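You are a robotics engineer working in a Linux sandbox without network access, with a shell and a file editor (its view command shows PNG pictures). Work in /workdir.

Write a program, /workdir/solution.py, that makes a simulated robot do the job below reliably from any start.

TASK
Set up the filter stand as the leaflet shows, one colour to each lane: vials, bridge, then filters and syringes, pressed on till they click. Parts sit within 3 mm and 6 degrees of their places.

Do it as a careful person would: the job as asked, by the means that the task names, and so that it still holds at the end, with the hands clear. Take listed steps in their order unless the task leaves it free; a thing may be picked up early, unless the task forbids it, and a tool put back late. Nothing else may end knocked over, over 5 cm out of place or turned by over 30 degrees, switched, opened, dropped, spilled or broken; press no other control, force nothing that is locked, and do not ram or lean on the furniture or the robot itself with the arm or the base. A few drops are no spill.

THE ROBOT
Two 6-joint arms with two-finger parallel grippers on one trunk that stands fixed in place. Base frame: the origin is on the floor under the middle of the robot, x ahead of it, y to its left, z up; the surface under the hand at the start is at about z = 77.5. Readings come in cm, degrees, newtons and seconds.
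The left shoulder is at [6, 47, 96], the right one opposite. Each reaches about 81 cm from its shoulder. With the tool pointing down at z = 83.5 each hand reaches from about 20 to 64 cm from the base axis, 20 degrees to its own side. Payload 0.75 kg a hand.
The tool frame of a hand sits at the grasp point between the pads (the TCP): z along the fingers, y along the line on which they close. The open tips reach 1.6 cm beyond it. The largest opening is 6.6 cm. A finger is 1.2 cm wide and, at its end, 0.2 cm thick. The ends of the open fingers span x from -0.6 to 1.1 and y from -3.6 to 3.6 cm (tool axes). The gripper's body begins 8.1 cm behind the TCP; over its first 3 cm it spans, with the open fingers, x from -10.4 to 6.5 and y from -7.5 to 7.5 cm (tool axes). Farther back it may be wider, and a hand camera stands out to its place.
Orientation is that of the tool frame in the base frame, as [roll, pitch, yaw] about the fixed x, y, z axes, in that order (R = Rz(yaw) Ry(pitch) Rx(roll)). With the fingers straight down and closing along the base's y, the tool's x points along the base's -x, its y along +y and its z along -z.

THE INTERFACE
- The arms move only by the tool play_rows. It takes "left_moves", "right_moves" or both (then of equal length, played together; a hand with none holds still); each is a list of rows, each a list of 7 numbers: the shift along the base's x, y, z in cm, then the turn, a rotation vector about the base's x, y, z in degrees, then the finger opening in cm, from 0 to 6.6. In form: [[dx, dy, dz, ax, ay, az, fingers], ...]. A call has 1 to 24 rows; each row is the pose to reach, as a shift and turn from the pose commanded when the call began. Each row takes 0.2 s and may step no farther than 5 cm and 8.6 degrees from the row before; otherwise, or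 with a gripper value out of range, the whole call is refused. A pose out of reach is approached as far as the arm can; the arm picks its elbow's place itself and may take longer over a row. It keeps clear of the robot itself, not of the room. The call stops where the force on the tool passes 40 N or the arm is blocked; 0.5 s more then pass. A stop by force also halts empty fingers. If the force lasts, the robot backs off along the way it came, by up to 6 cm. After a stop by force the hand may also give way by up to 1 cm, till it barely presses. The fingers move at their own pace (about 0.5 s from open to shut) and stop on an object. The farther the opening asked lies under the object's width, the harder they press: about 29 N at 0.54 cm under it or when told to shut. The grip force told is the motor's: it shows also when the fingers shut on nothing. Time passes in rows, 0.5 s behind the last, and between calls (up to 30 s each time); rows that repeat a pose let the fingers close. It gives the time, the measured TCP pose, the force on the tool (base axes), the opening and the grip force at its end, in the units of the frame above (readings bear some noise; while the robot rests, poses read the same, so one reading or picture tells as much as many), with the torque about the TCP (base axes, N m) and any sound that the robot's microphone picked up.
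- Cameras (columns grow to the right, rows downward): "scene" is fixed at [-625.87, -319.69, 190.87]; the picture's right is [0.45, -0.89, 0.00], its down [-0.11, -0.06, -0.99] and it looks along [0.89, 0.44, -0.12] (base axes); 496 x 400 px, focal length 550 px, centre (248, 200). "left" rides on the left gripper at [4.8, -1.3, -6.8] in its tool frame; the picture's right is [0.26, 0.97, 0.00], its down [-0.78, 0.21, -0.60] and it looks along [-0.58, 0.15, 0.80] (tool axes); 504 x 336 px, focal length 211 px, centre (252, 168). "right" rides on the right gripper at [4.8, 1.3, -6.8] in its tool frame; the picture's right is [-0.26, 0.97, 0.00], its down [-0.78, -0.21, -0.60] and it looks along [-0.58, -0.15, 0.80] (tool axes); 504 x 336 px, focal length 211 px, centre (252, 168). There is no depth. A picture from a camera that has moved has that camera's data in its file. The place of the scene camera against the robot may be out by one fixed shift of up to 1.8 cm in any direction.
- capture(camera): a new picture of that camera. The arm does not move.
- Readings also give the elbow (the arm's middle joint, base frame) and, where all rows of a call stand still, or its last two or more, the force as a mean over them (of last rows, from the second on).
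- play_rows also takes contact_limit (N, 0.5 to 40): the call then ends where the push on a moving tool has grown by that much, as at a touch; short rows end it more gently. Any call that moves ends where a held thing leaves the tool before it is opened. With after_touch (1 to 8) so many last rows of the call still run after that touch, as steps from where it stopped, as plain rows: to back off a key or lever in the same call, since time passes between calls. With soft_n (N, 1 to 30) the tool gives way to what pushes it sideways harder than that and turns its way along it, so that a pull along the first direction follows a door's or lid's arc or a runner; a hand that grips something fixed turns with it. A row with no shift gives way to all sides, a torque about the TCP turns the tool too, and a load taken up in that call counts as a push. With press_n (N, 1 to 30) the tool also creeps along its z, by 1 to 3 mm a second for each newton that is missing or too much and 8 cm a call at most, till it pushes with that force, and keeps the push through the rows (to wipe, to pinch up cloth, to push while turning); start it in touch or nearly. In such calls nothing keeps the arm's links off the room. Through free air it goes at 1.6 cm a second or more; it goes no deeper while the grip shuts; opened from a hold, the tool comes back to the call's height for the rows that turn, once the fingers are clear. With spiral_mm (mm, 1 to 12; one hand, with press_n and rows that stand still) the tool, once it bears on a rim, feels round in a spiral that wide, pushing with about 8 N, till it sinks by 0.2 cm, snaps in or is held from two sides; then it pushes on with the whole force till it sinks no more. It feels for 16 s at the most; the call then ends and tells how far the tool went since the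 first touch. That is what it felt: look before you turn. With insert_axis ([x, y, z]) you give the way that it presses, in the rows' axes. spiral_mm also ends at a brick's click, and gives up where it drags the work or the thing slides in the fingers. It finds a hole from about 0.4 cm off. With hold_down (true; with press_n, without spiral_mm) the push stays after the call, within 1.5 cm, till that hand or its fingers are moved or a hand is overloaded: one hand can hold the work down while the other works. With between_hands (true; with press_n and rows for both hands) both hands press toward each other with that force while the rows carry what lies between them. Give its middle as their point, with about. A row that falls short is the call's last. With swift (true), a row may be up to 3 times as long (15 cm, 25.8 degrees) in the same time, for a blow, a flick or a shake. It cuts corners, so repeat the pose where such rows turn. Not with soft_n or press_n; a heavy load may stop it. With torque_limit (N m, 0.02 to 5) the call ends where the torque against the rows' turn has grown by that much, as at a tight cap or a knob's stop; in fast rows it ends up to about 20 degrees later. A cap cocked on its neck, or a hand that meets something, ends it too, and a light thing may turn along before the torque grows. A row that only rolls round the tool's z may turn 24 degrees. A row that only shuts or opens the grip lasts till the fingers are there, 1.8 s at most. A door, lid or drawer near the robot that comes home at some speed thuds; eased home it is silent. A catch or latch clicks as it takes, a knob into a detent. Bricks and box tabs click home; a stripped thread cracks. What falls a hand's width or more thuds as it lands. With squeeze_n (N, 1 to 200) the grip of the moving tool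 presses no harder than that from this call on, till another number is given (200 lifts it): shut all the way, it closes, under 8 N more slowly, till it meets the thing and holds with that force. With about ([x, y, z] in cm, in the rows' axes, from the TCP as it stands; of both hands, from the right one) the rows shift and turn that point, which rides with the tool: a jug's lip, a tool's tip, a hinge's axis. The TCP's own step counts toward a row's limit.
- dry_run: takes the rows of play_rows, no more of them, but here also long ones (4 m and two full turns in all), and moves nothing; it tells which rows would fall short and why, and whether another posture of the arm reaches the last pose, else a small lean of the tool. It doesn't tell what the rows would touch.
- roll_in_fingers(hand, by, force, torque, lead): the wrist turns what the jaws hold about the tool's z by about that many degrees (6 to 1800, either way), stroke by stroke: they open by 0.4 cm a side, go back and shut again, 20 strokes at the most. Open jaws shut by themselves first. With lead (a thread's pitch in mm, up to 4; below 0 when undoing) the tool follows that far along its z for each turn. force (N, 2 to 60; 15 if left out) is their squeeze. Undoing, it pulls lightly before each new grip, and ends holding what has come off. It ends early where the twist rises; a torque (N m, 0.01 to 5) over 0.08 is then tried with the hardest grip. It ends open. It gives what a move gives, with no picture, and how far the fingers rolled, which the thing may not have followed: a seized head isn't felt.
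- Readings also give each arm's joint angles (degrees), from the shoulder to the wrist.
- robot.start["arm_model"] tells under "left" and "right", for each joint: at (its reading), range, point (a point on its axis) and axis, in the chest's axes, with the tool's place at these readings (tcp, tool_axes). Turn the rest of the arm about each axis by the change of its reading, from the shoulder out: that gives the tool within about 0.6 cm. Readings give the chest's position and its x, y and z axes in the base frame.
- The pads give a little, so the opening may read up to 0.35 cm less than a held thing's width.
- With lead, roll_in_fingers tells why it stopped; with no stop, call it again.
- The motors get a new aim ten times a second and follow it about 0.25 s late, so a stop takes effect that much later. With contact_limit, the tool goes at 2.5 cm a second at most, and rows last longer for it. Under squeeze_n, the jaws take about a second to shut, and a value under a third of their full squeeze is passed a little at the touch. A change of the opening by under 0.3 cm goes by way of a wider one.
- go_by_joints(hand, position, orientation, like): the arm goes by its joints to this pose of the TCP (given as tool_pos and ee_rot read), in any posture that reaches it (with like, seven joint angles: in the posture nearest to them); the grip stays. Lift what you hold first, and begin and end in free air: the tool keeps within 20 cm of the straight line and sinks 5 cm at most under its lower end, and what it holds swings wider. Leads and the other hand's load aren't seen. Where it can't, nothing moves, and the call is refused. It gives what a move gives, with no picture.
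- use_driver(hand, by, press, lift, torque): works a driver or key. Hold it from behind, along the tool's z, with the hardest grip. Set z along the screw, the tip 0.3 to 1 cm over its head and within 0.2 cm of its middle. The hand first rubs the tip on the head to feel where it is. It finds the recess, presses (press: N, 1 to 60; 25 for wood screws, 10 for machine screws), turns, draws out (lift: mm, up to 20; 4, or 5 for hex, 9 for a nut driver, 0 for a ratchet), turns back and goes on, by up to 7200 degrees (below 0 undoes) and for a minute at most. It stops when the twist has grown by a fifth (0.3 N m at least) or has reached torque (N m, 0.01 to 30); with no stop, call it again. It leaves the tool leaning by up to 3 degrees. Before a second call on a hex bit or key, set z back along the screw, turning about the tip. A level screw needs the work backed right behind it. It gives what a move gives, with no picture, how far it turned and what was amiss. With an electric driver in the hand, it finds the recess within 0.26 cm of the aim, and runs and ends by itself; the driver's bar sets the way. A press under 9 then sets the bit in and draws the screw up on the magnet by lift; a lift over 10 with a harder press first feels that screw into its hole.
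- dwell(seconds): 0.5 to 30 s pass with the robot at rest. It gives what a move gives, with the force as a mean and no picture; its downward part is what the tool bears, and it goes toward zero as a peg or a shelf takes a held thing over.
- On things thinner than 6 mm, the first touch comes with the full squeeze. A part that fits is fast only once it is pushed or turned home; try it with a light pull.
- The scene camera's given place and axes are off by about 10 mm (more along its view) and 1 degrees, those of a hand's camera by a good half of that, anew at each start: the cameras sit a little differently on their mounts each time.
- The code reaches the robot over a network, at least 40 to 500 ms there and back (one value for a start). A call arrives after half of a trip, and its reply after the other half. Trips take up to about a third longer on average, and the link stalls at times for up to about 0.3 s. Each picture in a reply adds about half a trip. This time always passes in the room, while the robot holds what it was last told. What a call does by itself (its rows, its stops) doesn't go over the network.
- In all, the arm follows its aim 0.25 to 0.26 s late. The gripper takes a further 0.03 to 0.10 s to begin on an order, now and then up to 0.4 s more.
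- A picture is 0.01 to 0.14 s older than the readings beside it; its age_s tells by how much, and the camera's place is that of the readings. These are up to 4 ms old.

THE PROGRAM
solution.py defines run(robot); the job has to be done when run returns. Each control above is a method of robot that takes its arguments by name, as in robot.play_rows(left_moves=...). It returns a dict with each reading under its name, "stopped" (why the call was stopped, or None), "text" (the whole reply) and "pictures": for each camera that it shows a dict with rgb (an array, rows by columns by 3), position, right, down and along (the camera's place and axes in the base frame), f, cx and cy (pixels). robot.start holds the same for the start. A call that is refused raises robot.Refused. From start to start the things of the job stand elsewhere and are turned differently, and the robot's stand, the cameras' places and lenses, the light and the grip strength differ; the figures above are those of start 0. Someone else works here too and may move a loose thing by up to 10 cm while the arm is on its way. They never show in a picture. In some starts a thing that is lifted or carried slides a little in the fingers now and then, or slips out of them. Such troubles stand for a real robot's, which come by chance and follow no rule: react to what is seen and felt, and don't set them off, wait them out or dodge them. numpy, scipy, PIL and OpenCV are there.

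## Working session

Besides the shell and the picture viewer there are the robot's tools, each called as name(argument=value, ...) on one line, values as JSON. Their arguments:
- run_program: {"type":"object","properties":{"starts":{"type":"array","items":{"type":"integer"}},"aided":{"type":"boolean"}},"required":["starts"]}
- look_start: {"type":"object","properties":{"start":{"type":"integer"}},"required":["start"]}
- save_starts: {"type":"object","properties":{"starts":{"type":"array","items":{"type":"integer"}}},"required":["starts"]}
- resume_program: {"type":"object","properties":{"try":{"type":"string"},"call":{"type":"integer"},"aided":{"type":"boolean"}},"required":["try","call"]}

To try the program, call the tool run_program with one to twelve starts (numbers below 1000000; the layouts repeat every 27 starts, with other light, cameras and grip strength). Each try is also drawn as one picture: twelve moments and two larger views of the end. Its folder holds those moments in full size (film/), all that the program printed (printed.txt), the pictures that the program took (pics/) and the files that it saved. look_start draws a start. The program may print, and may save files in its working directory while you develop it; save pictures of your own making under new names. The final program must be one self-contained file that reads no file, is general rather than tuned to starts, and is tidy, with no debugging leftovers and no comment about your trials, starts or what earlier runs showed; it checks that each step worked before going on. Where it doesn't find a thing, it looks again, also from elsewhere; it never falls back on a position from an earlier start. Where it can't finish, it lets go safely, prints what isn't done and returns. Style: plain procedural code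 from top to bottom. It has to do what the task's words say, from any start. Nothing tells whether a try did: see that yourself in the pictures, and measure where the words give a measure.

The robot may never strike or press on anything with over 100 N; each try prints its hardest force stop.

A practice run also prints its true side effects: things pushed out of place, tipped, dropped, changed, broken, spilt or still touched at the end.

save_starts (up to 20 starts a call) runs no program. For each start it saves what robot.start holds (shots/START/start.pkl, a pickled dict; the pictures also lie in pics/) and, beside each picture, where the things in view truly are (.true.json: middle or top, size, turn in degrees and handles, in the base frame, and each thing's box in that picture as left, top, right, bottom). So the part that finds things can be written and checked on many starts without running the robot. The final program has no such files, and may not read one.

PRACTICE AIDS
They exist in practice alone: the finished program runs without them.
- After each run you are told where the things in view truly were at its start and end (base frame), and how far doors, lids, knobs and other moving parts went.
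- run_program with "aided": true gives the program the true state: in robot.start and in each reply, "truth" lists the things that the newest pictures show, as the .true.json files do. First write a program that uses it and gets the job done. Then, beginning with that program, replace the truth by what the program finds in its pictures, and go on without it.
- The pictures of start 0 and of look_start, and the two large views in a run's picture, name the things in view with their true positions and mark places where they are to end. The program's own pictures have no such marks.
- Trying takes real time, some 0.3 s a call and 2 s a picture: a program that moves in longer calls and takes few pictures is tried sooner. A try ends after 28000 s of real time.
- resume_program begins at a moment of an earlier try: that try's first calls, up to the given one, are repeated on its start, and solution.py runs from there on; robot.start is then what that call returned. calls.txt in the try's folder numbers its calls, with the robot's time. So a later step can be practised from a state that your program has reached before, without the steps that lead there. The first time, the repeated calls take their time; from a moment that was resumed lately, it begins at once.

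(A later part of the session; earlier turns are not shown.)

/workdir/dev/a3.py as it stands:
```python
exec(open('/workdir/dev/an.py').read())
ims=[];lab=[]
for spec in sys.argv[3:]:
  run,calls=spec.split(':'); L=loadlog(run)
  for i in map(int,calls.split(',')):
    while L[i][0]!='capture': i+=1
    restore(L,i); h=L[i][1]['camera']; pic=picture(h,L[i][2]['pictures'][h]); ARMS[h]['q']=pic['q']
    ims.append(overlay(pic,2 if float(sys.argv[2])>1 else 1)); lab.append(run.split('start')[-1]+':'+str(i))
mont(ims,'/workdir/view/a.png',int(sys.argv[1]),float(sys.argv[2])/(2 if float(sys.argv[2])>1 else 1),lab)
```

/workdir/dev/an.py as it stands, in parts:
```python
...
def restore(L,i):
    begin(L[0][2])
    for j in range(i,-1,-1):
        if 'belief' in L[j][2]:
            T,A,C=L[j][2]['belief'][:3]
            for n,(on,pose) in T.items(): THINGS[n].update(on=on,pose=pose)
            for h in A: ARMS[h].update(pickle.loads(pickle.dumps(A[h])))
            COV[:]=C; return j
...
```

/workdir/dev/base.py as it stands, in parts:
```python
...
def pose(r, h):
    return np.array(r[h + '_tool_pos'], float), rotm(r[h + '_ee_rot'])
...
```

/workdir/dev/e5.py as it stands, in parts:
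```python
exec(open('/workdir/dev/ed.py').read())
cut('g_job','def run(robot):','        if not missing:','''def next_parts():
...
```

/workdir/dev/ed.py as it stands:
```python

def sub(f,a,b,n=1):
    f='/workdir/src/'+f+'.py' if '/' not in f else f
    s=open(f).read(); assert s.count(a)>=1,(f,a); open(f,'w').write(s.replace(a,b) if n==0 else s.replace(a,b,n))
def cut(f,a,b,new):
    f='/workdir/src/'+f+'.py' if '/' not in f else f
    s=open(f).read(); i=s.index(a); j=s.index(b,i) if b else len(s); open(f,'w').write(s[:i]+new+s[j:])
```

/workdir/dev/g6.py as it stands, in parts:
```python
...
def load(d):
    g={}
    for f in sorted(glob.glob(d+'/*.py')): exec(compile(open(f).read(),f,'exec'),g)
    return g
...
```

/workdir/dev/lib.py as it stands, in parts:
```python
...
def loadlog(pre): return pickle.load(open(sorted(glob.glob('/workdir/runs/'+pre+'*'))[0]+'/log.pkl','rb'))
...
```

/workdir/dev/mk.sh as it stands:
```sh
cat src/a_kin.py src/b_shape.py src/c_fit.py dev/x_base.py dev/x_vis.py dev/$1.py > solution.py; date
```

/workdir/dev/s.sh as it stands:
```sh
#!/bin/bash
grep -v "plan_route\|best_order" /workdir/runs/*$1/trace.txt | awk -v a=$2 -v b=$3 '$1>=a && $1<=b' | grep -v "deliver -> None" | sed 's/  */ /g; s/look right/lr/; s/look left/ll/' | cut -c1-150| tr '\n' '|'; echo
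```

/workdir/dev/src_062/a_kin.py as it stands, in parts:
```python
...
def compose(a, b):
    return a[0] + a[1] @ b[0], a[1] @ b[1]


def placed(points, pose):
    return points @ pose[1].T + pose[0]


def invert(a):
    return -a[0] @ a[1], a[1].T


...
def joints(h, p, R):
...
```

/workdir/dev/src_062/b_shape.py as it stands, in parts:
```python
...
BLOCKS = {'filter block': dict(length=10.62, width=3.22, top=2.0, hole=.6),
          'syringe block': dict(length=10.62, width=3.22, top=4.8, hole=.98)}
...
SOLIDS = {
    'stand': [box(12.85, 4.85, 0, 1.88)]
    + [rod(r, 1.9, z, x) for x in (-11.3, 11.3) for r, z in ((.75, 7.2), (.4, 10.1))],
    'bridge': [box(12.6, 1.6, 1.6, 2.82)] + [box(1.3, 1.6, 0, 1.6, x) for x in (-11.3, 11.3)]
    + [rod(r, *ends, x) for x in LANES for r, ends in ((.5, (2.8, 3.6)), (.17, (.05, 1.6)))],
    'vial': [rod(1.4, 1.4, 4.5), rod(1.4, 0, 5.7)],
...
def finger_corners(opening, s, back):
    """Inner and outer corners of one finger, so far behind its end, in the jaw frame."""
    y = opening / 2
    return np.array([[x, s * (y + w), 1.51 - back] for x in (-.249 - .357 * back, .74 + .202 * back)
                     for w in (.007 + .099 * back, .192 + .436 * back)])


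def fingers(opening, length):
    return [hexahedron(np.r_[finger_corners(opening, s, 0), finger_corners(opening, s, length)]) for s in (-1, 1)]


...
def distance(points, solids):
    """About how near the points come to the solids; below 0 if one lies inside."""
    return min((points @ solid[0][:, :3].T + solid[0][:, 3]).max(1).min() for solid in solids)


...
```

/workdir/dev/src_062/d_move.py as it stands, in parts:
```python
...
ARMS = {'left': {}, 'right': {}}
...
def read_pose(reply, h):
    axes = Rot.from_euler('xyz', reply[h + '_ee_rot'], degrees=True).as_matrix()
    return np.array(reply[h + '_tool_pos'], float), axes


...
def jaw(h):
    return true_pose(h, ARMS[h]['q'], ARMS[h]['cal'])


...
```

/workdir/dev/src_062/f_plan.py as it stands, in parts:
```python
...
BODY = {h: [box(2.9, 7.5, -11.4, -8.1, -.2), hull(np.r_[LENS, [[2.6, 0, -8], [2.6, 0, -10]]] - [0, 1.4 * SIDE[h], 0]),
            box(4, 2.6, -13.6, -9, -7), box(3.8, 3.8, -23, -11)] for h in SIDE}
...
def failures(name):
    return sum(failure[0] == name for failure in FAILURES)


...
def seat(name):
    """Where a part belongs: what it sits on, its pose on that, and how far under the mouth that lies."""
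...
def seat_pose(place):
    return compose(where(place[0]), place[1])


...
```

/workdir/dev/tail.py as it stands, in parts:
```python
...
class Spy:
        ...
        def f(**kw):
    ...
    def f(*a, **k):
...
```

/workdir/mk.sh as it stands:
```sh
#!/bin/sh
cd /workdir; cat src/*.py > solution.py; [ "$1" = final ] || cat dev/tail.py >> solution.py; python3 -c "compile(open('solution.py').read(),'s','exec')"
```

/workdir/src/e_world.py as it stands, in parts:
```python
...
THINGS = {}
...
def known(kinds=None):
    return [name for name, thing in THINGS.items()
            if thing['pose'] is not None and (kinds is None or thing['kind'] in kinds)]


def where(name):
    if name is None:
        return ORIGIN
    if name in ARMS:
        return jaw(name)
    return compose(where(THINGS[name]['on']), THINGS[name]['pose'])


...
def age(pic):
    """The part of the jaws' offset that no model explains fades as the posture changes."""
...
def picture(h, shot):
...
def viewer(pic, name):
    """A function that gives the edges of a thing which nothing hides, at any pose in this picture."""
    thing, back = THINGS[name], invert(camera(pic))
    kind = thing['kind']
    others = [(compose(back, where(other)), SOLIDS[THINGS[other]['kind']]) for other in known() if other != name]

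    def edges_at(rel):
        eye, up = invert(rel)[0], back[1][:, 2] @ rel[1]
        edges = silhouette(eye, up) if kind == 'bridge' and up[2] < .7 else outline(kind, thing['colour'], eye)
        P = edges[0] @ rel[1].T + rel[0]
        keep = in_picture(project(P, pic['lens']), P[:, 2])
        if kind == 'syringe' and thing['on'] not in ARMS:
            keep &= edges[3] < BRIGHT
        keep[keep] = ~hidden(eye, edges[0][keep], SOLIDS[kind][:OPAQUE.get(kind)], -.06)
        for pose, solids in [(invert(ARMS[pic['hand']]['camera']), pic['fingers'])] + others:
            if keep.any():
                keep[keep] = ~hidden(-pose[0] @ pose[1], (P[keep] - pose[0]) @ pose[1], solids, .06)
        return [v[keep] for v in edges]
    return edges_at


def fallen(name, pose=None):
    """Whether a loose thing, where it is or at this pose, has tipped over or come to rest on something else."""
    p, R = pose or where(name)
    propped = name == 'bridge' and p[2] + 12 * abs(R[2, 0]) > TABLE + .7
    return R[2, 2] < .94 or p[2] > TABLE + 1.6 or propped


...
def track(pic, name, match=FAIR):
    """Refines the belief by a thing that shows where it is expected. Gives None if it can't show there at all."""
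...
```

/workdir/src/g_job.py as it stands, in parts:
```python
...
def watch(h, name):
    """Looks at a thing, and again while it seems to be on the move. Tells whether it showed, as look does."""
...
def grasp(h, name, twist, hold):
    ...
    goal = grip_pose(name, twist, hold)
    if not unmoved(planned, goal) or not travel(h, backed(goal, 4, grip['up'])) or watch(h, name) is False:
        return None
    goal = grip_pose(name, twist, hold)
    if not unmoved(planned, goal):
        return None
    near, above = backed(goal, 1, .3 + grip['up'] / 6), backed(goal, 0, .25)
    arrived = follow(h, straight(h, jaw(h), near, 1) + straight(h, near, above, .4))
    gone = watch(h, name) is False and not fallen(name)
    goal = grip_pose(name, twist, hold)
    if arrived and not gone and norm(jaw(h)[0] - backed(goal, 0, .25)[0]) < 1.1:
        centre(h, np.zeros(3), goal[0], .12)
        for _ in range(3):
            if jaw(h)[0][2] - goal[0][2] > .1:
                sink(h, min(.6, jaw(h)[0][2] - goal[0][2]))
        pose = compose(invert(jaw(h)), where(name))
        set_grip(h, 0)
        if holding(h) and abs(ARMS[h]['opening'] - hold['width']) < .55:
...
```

View /workdir/view/a.png

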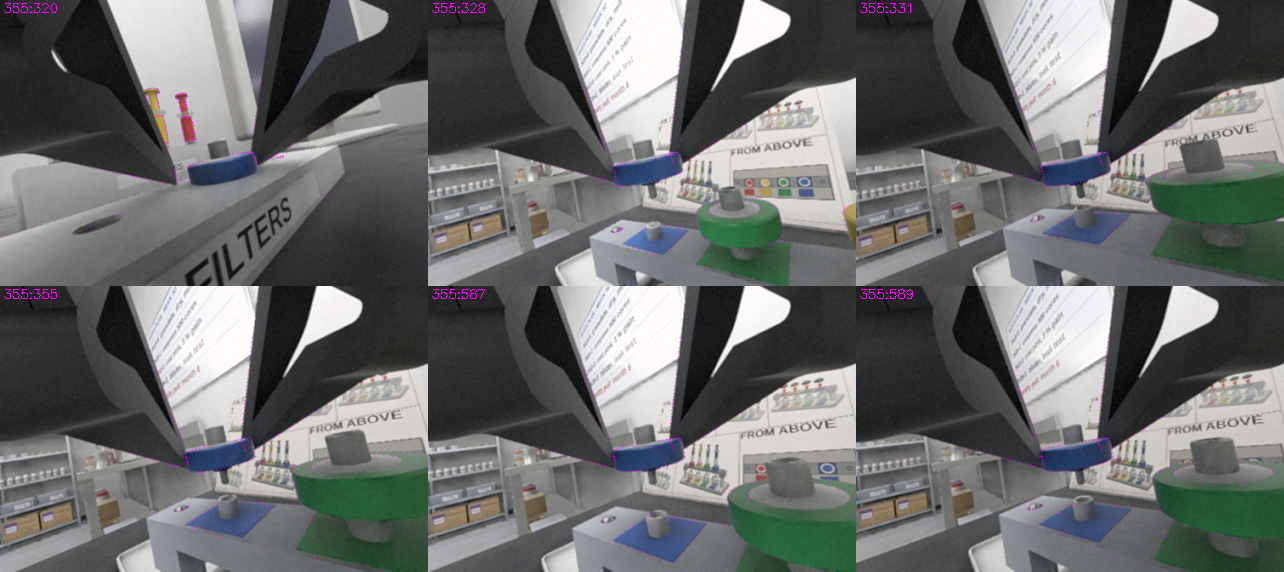

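```bash
cd /workdir && cat > dev/p3.py <<'EOF'
exec(open('/workdir/dev/an.py').read())
L=loadlog(sys.argv[1]); h=sys.argv[2]; name=sys.argv[3]
for i in map(int,sys.argv[4].split(',')):
    restore(L,i); r=L[i][2]; ARMS[h].update(q=joints(h,*read_pose(r,h)),opening=r[h+'_opening'])
    for o in ARMS: ARMS[o]['opening']=r[o+'_opening']
    J=jaw(h); print(i,'hold',THINGS[name]['pose'][0],'tilt %.1f'%np.degrees(np.arccos(THINGS[name]['pose'][1][2,2]*-1)),'jaw in bridge',compose(invert(where('bridge')),J)[0], compose(invert(where('bridge')),J)[1][:,2], 'z',(where(name)[0]-seat_pose(seat(name))[0]), 'q',ARMS[h]['q'])
    F=fingers(ARMS[h]['opening'],9.6)
    for o in known():
        if o==name: continue
        P=np.concatenate([placed(s[3],where(o)) for s in SOLIDS[THINGS[o]['kind']]])
        loc=placed(P,invert(J)); d=[distance(loc,[f]) for f in F]
        Q=[placed(placed(np.concatenate([np.linspace(a,b,40) for a,b in zip(finger_corners(ARMS[h]['opening'],s,0),finger_corners(ARMS[h]['opening'],s,9.6))]),J),invert(where(o))) for s in (-1,1)]
        d2=[distance(q,SOLIDS[THINGS[o]['kind']]) for q in Q]
        if min(d+d2)<1.5: print('    ',o,np.array(d),np.array(d2), 'body %.2f'%distance(loc,BODY[h]))
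EOF
python3 dev/p3.py 063_start355 right "blue filter" 346,367,388,597;  python3 dev/p3.py 062_start328 right "blue filter" 279; python3 dev/p3.py 062_start328 right "green filter" 315; python3 dev/an.py 063_start355 588-598; python3 dev/a3.py 2 1.25 063_start355:232,234,241,272
```

```text
346 hold [ 2.   -0.04  1.63] tilt 57.8 jaw in bridge [7.33 0.15 5.68] [ 0.66 -0.54 -0.53] z [0.09 0.07 0.28] q [ 53.77  62.41  35.13  13.58  26.16 -20.31]
     bridge [1.1  1.07] [1.14 1.11] body 3.01
     yellow filter [1.44 6.99] [1.3  7.06] body 1.47
     green filter [0.06 3.51] [0.15 3.56] body 4.15
367 hold [ 1.99 -0.05  1.63] tilt 57.6 jaw in bridge [7.24 0.22 5.74] [ 0.65 -0.54 -0.53] z [ 0.05 -0.04  0.33] q [ 53.87  62.25  35.3   12.59  26.17 -18.78]
     bridge [1.09 1.06] [1.13 1.1 ] body 3.05
     yellow filter [1.42 7.03] [1.35 7.1 ] body 1.48
     green filter [0.05 3.53] [0.1  3.59] body 4.30
388 hold [ 1.99 -0.06  1.64] tilt 57.3 jaw in bridge [7.43 0.18 5.7 ] [ 0.65 -0.54 -0.53] z [0.05 0.15 0.3 ] q [ 53.92  63.05  33.52  12.26  27.57 -18.35]
     bridge [1.   1.17] [1.05 1.21] body 3.04
     yellow filter [1.47 7.12] [1.33 7.17] body 1.48
     green filter [0.09 3.63] [0.13 3.67] body 4.14
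597 hold [2.07 0.02 1.42] tilt 55.9 jaw in bridge [7.54 0.   5.45] [ 0.63 -0.54 -0.56] z [0.04 0.03 0.09] q [ 54.06  66.21  26.85   9.06  32.33 -16.61]
     bridge [0.98 1.08] [1.16 1.12] body 3.09
     yellow filter [1.66 6.98] [1.43 7.12] body 1.59
     green filter [0.1  3.53] [0.19 3.61] body 3.96
279 hold [ 2.04 -0.09  1.63] tilt 58.7 jaw in bridge [7.28 0.27 5.43] [ 0.59 -0.62 -0.52] z [-0.04  0.01 -0.01] q [55.83 61.75 36.87 -4.22 23.95  4.25]
     bridge [1.   1.19] [1.03 1.19] body 3.05
     yellow filter [1.38 8.09] [1.38 8.05] body 1.65
315 hold [1.95 0.01 1.79] tilt 50.5 jaw in bridge [ 2.38 -0.02  5.62] [ 0.65 -0.41 -0.64] z [0.08 0.01 0.13] q [ 48.43  57.39  40.68  25.03  37.45 -37.25]
     bridge [1.17 1.  ] [1.21 1.04] body 2.85
     yellow filter [0.62 2.94] [0.52 3.07] body 3.71
     blue filter [2.56 1.26] [3.63 1.64] body 10.76
588 r 3 dq [0. 0. 0. 0. 0. 0.] F [-16. -21. -0.] op 3.12 | est [0.18 0.15 1.46] tilt 1.3 
589 capture
590 r 3 dq [0.07 0.06 0.08 0.08 -0.13 -0.09] F [7. 8. 0.] op 3.12 | est [0.11 0.21 1.34] tilt 1.5 
591 r 3 dq [0.02 -0.1 0.67 -0.02 0.16 -0.01] F [-11. -15. -2.] op 3.12 | est [-0.02 0.07 0.89] tilt 0.8 
592 r 3 dq [-0.11 0.21 0. 0.97 -0.25 -0.65] F [-14. -19. 2.] op 3.12 | est [-0.03 0.12 0.71] tilt 0.8 
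593 r 3 dq [0.01 -0.07 0.19 -0.2 -0.16 0.11] F [-3. -4. 4.] op 3.12 | est [-0. 0.09 0.69] tilt 0.8 
594 r 3 dq [-0.08 0.5 -0.39 0.22 0.55 -0.26] F [-17. -21. 2.] op 3.12 | est [-0.03 -0. 0.2 ] tilt 0.2 
595 r 3 dq [-0.01 -0.12 0.29 0.1 -0.26 -0.09] F [-5. -4. 4.] op 3.12 | est [-0.03 0. 0.2 ] tilt 0.3 
596 r 3 dq [0.02 0.01 0.1 -0.07 -0.34 0.09] F [-3. -2. 5.] op 3.12 | est [0.01 0.04 0.19] tilt 0.5 
597 r 3 dq [-0.05 0.46 -0.83 0.03 0.58 -0.1 ] F [-19. -24. 4.] op 3.12 | est [0.04 0.03 0.09] tilt 0.3 snap
598 r 4 dq [0.12 -0.05 0.53 -0.29 -0.9 -0.08] F [5. 6. 2.] op 4.02 | est [0.05 0.12 -0.03] tilt 0.9 
```

View /workdir/view/a.png

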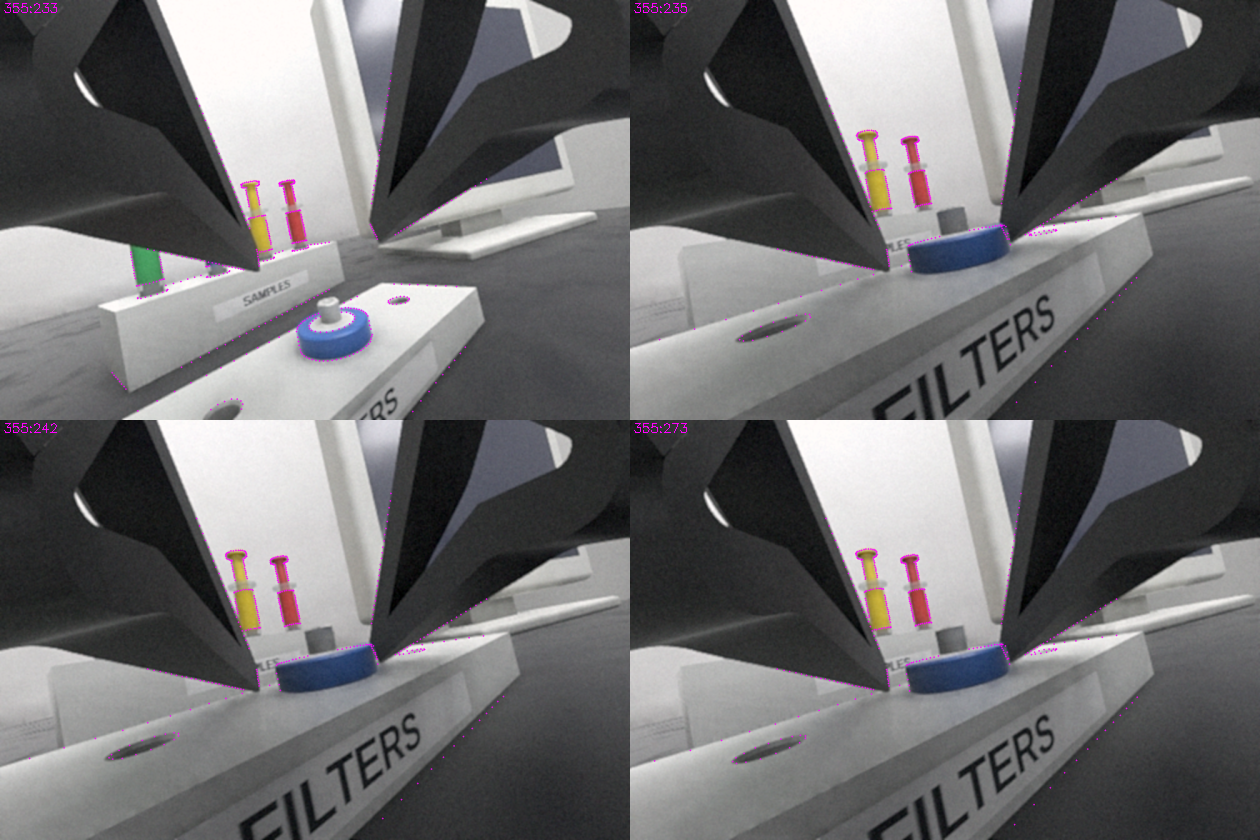

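```bash
cd /workdir && for r in runs/05[05]_* runs/06[0123]_*; do awk -v r=${r##*/} '/look (left|right) (red|yellow|green|blue) (vial|filter|syringe) ->/ {tag=substr($4,1,1) substr($5,1,1) "!"; for(i=7;i<=NF;i++) if($i==tag) print r, $1, $3, $4, $5}' $r/trace.txt; done | grep -v "062_start328" | tr '\n' ';'; echo; cat src/c_fit.py
```

```text
055_start294 493 left yellow vial;055_start294 495 left yellow vial;055_start294 519 left blue vial;055_start294 523 left blue vial;055_start294 541 left blue vial;055_start294 545 left blue vial;055_start294 564 left red vial;055_start294 577 left yellow vial;055_start294 579 left yellow vial;055_start294 581 left yellow vial;055_start294 585 left yellow vial;055_start294 589 left yellow vial;055_start294 591 left yellow vial;055_start294 593 left yellow vial;055_start294 597 left yellow vial;055_start294 601 left blue vial;055_start294 611 left red vial;055_start294 613 left red vial;055_start294 617 left red vial;055_start294 638 left green vial;055_start294 648 left yellow vial;055_start294 650 left yellow vial;055_start294 654 left yellow vial;055_start294 656 left blue vial;055_start294 660 left blue vial;055_start294 662 left green vial;055_start294 664 left green vial;055_start294 674 left red vial;055_start294 676 left red vial;055_start294 680 left red vial;061_start319 353 left green filter;062_start327 342 left blue filter;063_start355 234 right blue filter;063_start355 241 right blue filter;063_start355 272 right blue filter;063_start355 312 right blue filter;


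# ---------------------------------------------------------------- fitting shapes to pictures

EDGE_BIAS, FAINTEST = .15, 3.5


def project(Y, lens):
    return Y[:, :2] / np.maximum(Y[:, 2:], .3) * lens[0] + lens[1:]


def in_picture(u, depth, margin=4):
    return (depth > 1) & (u[:, 0] > margin) & (u[:, 0] < 503 - margin) & (u[:, 1] > margin) & (u[:, 1] < 335 - margin)


def edge_normals(edges, t, R, lens):
    P, T, I = (v @ R.T for v in edges[:3])
    P = P + t
    u = project(P, lens)
    along, inward = project(P + .01 * T, lens) - u, project(P + .01 * I, lens) - u
    n = np.c_[along[:, 1], -along[:, 0]]
    n /= np.linalg.norm(n, axis=1, keepdims=True) + 1e-12
    return P, u, n * -np.sign((n * inward).sum(1))[:, None]


def step_across(plane, u, n):
    """By how much a one-channel picture is higher at u + n than at u - n."""
    ahead, behind = (cv2.remap(plane, at.astype(np.float32), None, cv2.INTER_LINEAR, borderMode=cv2.BORDER_REPLICATE)
                     for at in (u + n, u - n))
    return ahead - behind


def peak(values, weights):
    """Where each row has its weighted maximum, between the samples, and how high that is."""
    j = np.argmax((values * weights)[:, 1:-1], 1) + 1
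    k = np.arange(len(j))
    a, b, c = values[k, j - 1], values[k, j], values[k, j + 1]
    height = np.where((b >= a) & (b >= c) & (weights[k, j] > 0), b, 0)
    return j + np.clip(.5 * (a - c) / np.minimum(a - 2 * b + c, -1e-6), -1, 1), height


def edge_offsets(img, u, n, channel, width):
    """How far out along each normal the feature's edge lies (px), by its colour and by its light, and its strength."""
    s = np.arange(-width - 3, width + 3.01, .5)
    at = (u[:, None] + n[:, None] * s[None, :, None]).astype(np.float32)
    across = np.c_[-n[:, 1], n[:, 0]].astype(np.float32)
    profile = sum(cv2.remap(img, at[..., 0] + k * across[:, :1], at[..., 1] + k * across[:, 1:], cv2.INTER_CUBIC,
                            borderMode=cv2.BORDER_REPLICATE) for k in (-.7, 0, .7)) / 3
    coded, linear = (v[:, :-4] + 2 * v[:, 1:-3] - 2 * v[:, 3:-1] - v[:, 4:] for v in (profile / 4, profile ** 2))
    s = s[2:-2]
    drop = np.einsum('nsk,nk->ns', coded, CHANNELS[channel]) + .25 * (channel < BRIGHT)[:, None] * abs(coded.mean(2))
    inside = np.argmax(profile[:, :-4] @ CHANNELS[:BRIGHT].T, 2)
    allowed = (abs(s) <= width + .01) & ((inside == channel[:, None]) | (channel >= BRIGHT)[:, None])
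    j, strength = peak(drop, np.exp(-.5 * (s / (width + .5)) ** 2) * allowed)
    near = abs(np.arange(len(s)) - j[:, None]) <= 2.5
    step = (linear * near[..., None]).sum(1)
    exact, height = peak(np.einsum('nsk,nk->ns', linear, step), near)
    return s[0] + .5 * j, s[0] + .5 * np.where(height > 0, exact, j), strength


def edge_slopes(edges, rel, lens):
    """Where edge samples show, their outward normals, and how far a nudge of the pose moves them out (px)."""
    P, u, n = edge_normals(edges, *rel, lens)
    z = np.maximum(P[:, 2:], .3)
    g = (np.c_[n, -(n * P[:, :2]).sum(1, keepdims=True) / z] * lens[0] / z) @ rel[1]
    return u, n, np.c_[g, np.radians(np.cross(edges[0], g))], in_picture(u, P[:, 2])


def fit(pic, edges_at, rel, cov, width, prior=None):
    """Moves the pose rel (thing in camera) till the edges lie on the picture's. Gives None if too little shows."""
    prior = rel if prior is None else prior
    firm = np.linalg.inv(cov)
    widths = np.r_[np.geomspace(width, 1.5, int(2.5 + 2.5 * np.log(width))), 1.5]
    for step, width in enumerate(widths):
        if step in (0, len(widths) // 2):
            edges = edges_at(rel)
            if len(edges[0]) < 12:
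                return None
        u, n, J, seen = edge_slopes(edges, rel, pic['lens'])
        rough, off, strength = edge_offsets(pic['img'], u, n, edges[3], width)
        w = (seen & (strength > FAINTEST)) / (1 + (off / (.3 * width)) ** 2) ** 2 / max(.45, .3 * width) ** 2
        J = np.c_[J, edges[3][:, None] == np.arange(len(CHANNELS))]
        A, b = J.T @ (J * w[:, None]), J.T @ (w * off)
        bias = A[:6, 6:] / (np.diag(A)[6:] + EDGE_BIAS ** -2)
        info, pull = A[:6, :6] - bias @ A[6:, :6], b[:6] - bias @ b[6:]
        last = rel
        rel = nudge(rel, np.linalg.solve(info + firm, pull - firm @ pose_gap(prior, rel)))
    if seen.sum() < 12:
        return None
    good = seen & (strength > FAINTEST) & (abs(rough) < max(1, .05 * pic['lens'][0] / norm(rel[0])))
    tinted = seen & (edges[3] < BRIGHT)
    return dict(rel=rel, at=last, info=info, pull=pull, count=int(good.sum()), share=good.sum() / seen.sum(),
                tinted=int(tinted.sum()), match=good[tinted if tinted.sum() > 8 else seen].mean())
```

```bash
cd /workdir && python3 - <<'EOF'
exec(open('/workdir/dev/ed.py').read())
sub('g_job', "    gone = watch(h, name) is False and not fallen(name)\n", "    gone = watch(h, name) is False and not fallen(name) and not failures(name)\n")
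sub('e_world', """    others = [(compose(back, where(other)), SOLIDS[THINGS[other]['kind']]) for other in known() if other != name]
""", """    others = [(compose(back, where(other)), SOLIDS[THINGS[other]['kind']], -.06 if other in BLOCKS else .06)
              for other in known() if other != name]
""")
sub('e_world', """        for pose, solids in [(invert(ARMS[pic['hand']]['camera']), pic['fingers'])] + others:
""", """        for pose, solids, slack in [(invert(ARMS[pic['hand']]['camera']), pic['fingers'], .06)] + others:
""")
sub('e_world', "(P[keep] - pose[0]) @ pose[1], solids, .06)", "(P[keep] - pose[0]) @ pose[1], solids, slack)")
EOF
cat > dev/p4.py <<'EOF'
exec(open('/workdir/dev/an.py').read())
import re
# re-run the looks at filters and syringes in their blocks; report how well they match
_fit=fit; LAST={}
def fit(*a,**k):
    LAST['f']=_fit(*a,**k); return LAST['f']
out=[]
for d in sorted(glob.glob('/workdir/runs/063_*')):
    L=pickle.load(open(d+'/log.pkl','rb')); T=open(d+'/trace.txt').read().split('\n'); taking=None
    for line in T:
        m=re.match(r'\s*(\d+)\s+take (left|right) (\w+ (filter|syringe))',line)
        if m: taking=m[3]
        if 'take ->' in line: taking=None
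        m=re.match(r'\s*(\d+)\s+look (left|right) (\w+ \w+) ->',line)
        if m and taking==m[3]:
            i=int(m[1])+1; h=m[2]; restore(L,i); pic=picture(h,L[i][2]['pictures'][h]); ARMS[h]['q']=pic['q']; age(pic)
            p0=where(taking)[0]; LAST.clear(); ok=track(pic,taking); f=LAST.get('f')
            out.append((d[-3:],i,taking,ok,f['count'] if f else 0,f['match'] if f else 0))
pickle.dump(out,open(sys.argv[1],'wb'))
EOF
python3 dev/p4.py /tmp/new.pkl; mv src src_new; cp -r dev/src_062 src; python3 dev/p4.py /tmp/old.pkl; rm -r src; mv src_new src; python3 - <<'EOF'
import pickle
A=pickle.load(open('/tmp/old.pkl','rb'));B=pickle.load(open('/tmp/new.pkl','rb'))
print(len(A))
for a,b in zip(A,B):
    if a[3]!=b[3] or abs(a[5]-b[5])>.06 or b[5]<.6: print(a[:5],round(a[5],2),b[3:5],round(b[5],2))
EOF
```

```text
315
('339', 235, 'yellow filter', True, 49) 0.6 (True, 49) 0.6
('355', 172, 'red filter', True, 45) 0.59 (True, 45) 0.59
('355', 235, 'blue filter', False, 14) 0.44 (True, 29) 0.52
('355', 242, 'blue filter', False, 13) 0.41 (True, 34) 0.61
('355', 273, 'blue filter', False, 15) 0.45 (True, 33) 0.59
('355', 313, 'blue filter', False, 12) 0.38 (True, 30) 0.54
('355', 320, 'blue filter', True, 17) 0.53 (True, 35) 0.62
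('355', 577, 'blue filter', True, 19) 0.59 (False, 22) 0.39
```

```bash
cd /workdir && dev/s.sh 063_start339 165 215; grep -l "left the tool" runs/0[56]*/trace.txt | tr '\n' ' '; python3 dev/a3.py 2 1.25 063_start355:576,319
```

```text
165 set_down -> True|167 fit_part -> True|167 lr red vial -> s b rv yv|168 deliver bridge|168 plan right bridge at [39.42 3.14 77.53] tilt 28 az 77|168 take right bridge|169 lr bridge -> s b gv bv|171 lr bridge -> s b! gv|172 take -> False|172 deliver bridge|172 plan right bridge at [39.42 3.14 77.53] tilt 28 az -103|172 take right bridge|174 lr bridge|175 put bridge [32.13 6.59 77.5 ] was [39.42 3.14 77.53]|175 look -> s b|175 take -> False|175 deliver bridge|175 plan right bridge at [32.15 6.58 77.51] tilt 20 az 83|175 take right bridge|177 lr bridge -> b bv|179 lr bridge -> b|181 lr bridge -> b|186 take -> True|186 fit_part right bridge|187 lr stand -> s b rv yv gv|190 lr bridge -> b|191 set_down right bridge 3.0|191 lower right bridge 0.35 -> True|200 set_down -> True|202 fit_part -> True|202 lr bridge -> s b|203 deliver red filter|203 plan right red filter at [ 42.41 -27.46 78.48] tilt 25 az 132|203 take right red filter|204 lr red filter -> s rv rf gf fb|206 lr red filter -> s rv rf gf bf fb|208 lr red filter -> rf gf bf fb|215 take -> True|215 fit_part right red filter|
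runs/050_start278/trace.txt runs/054_start260/trace.txt runs/055_start294/trace.txt runs/056_start247/trace.txt runs/061_start311/trace.txt 
```

View /workdir/view/a.png

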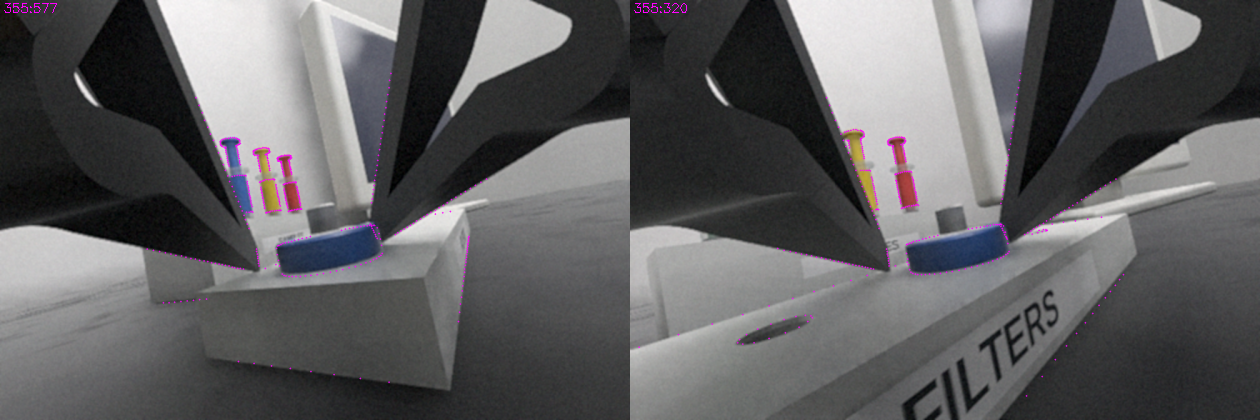

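```bash
cd /workdir && ./mk.sh
```

```text
(no output)
```

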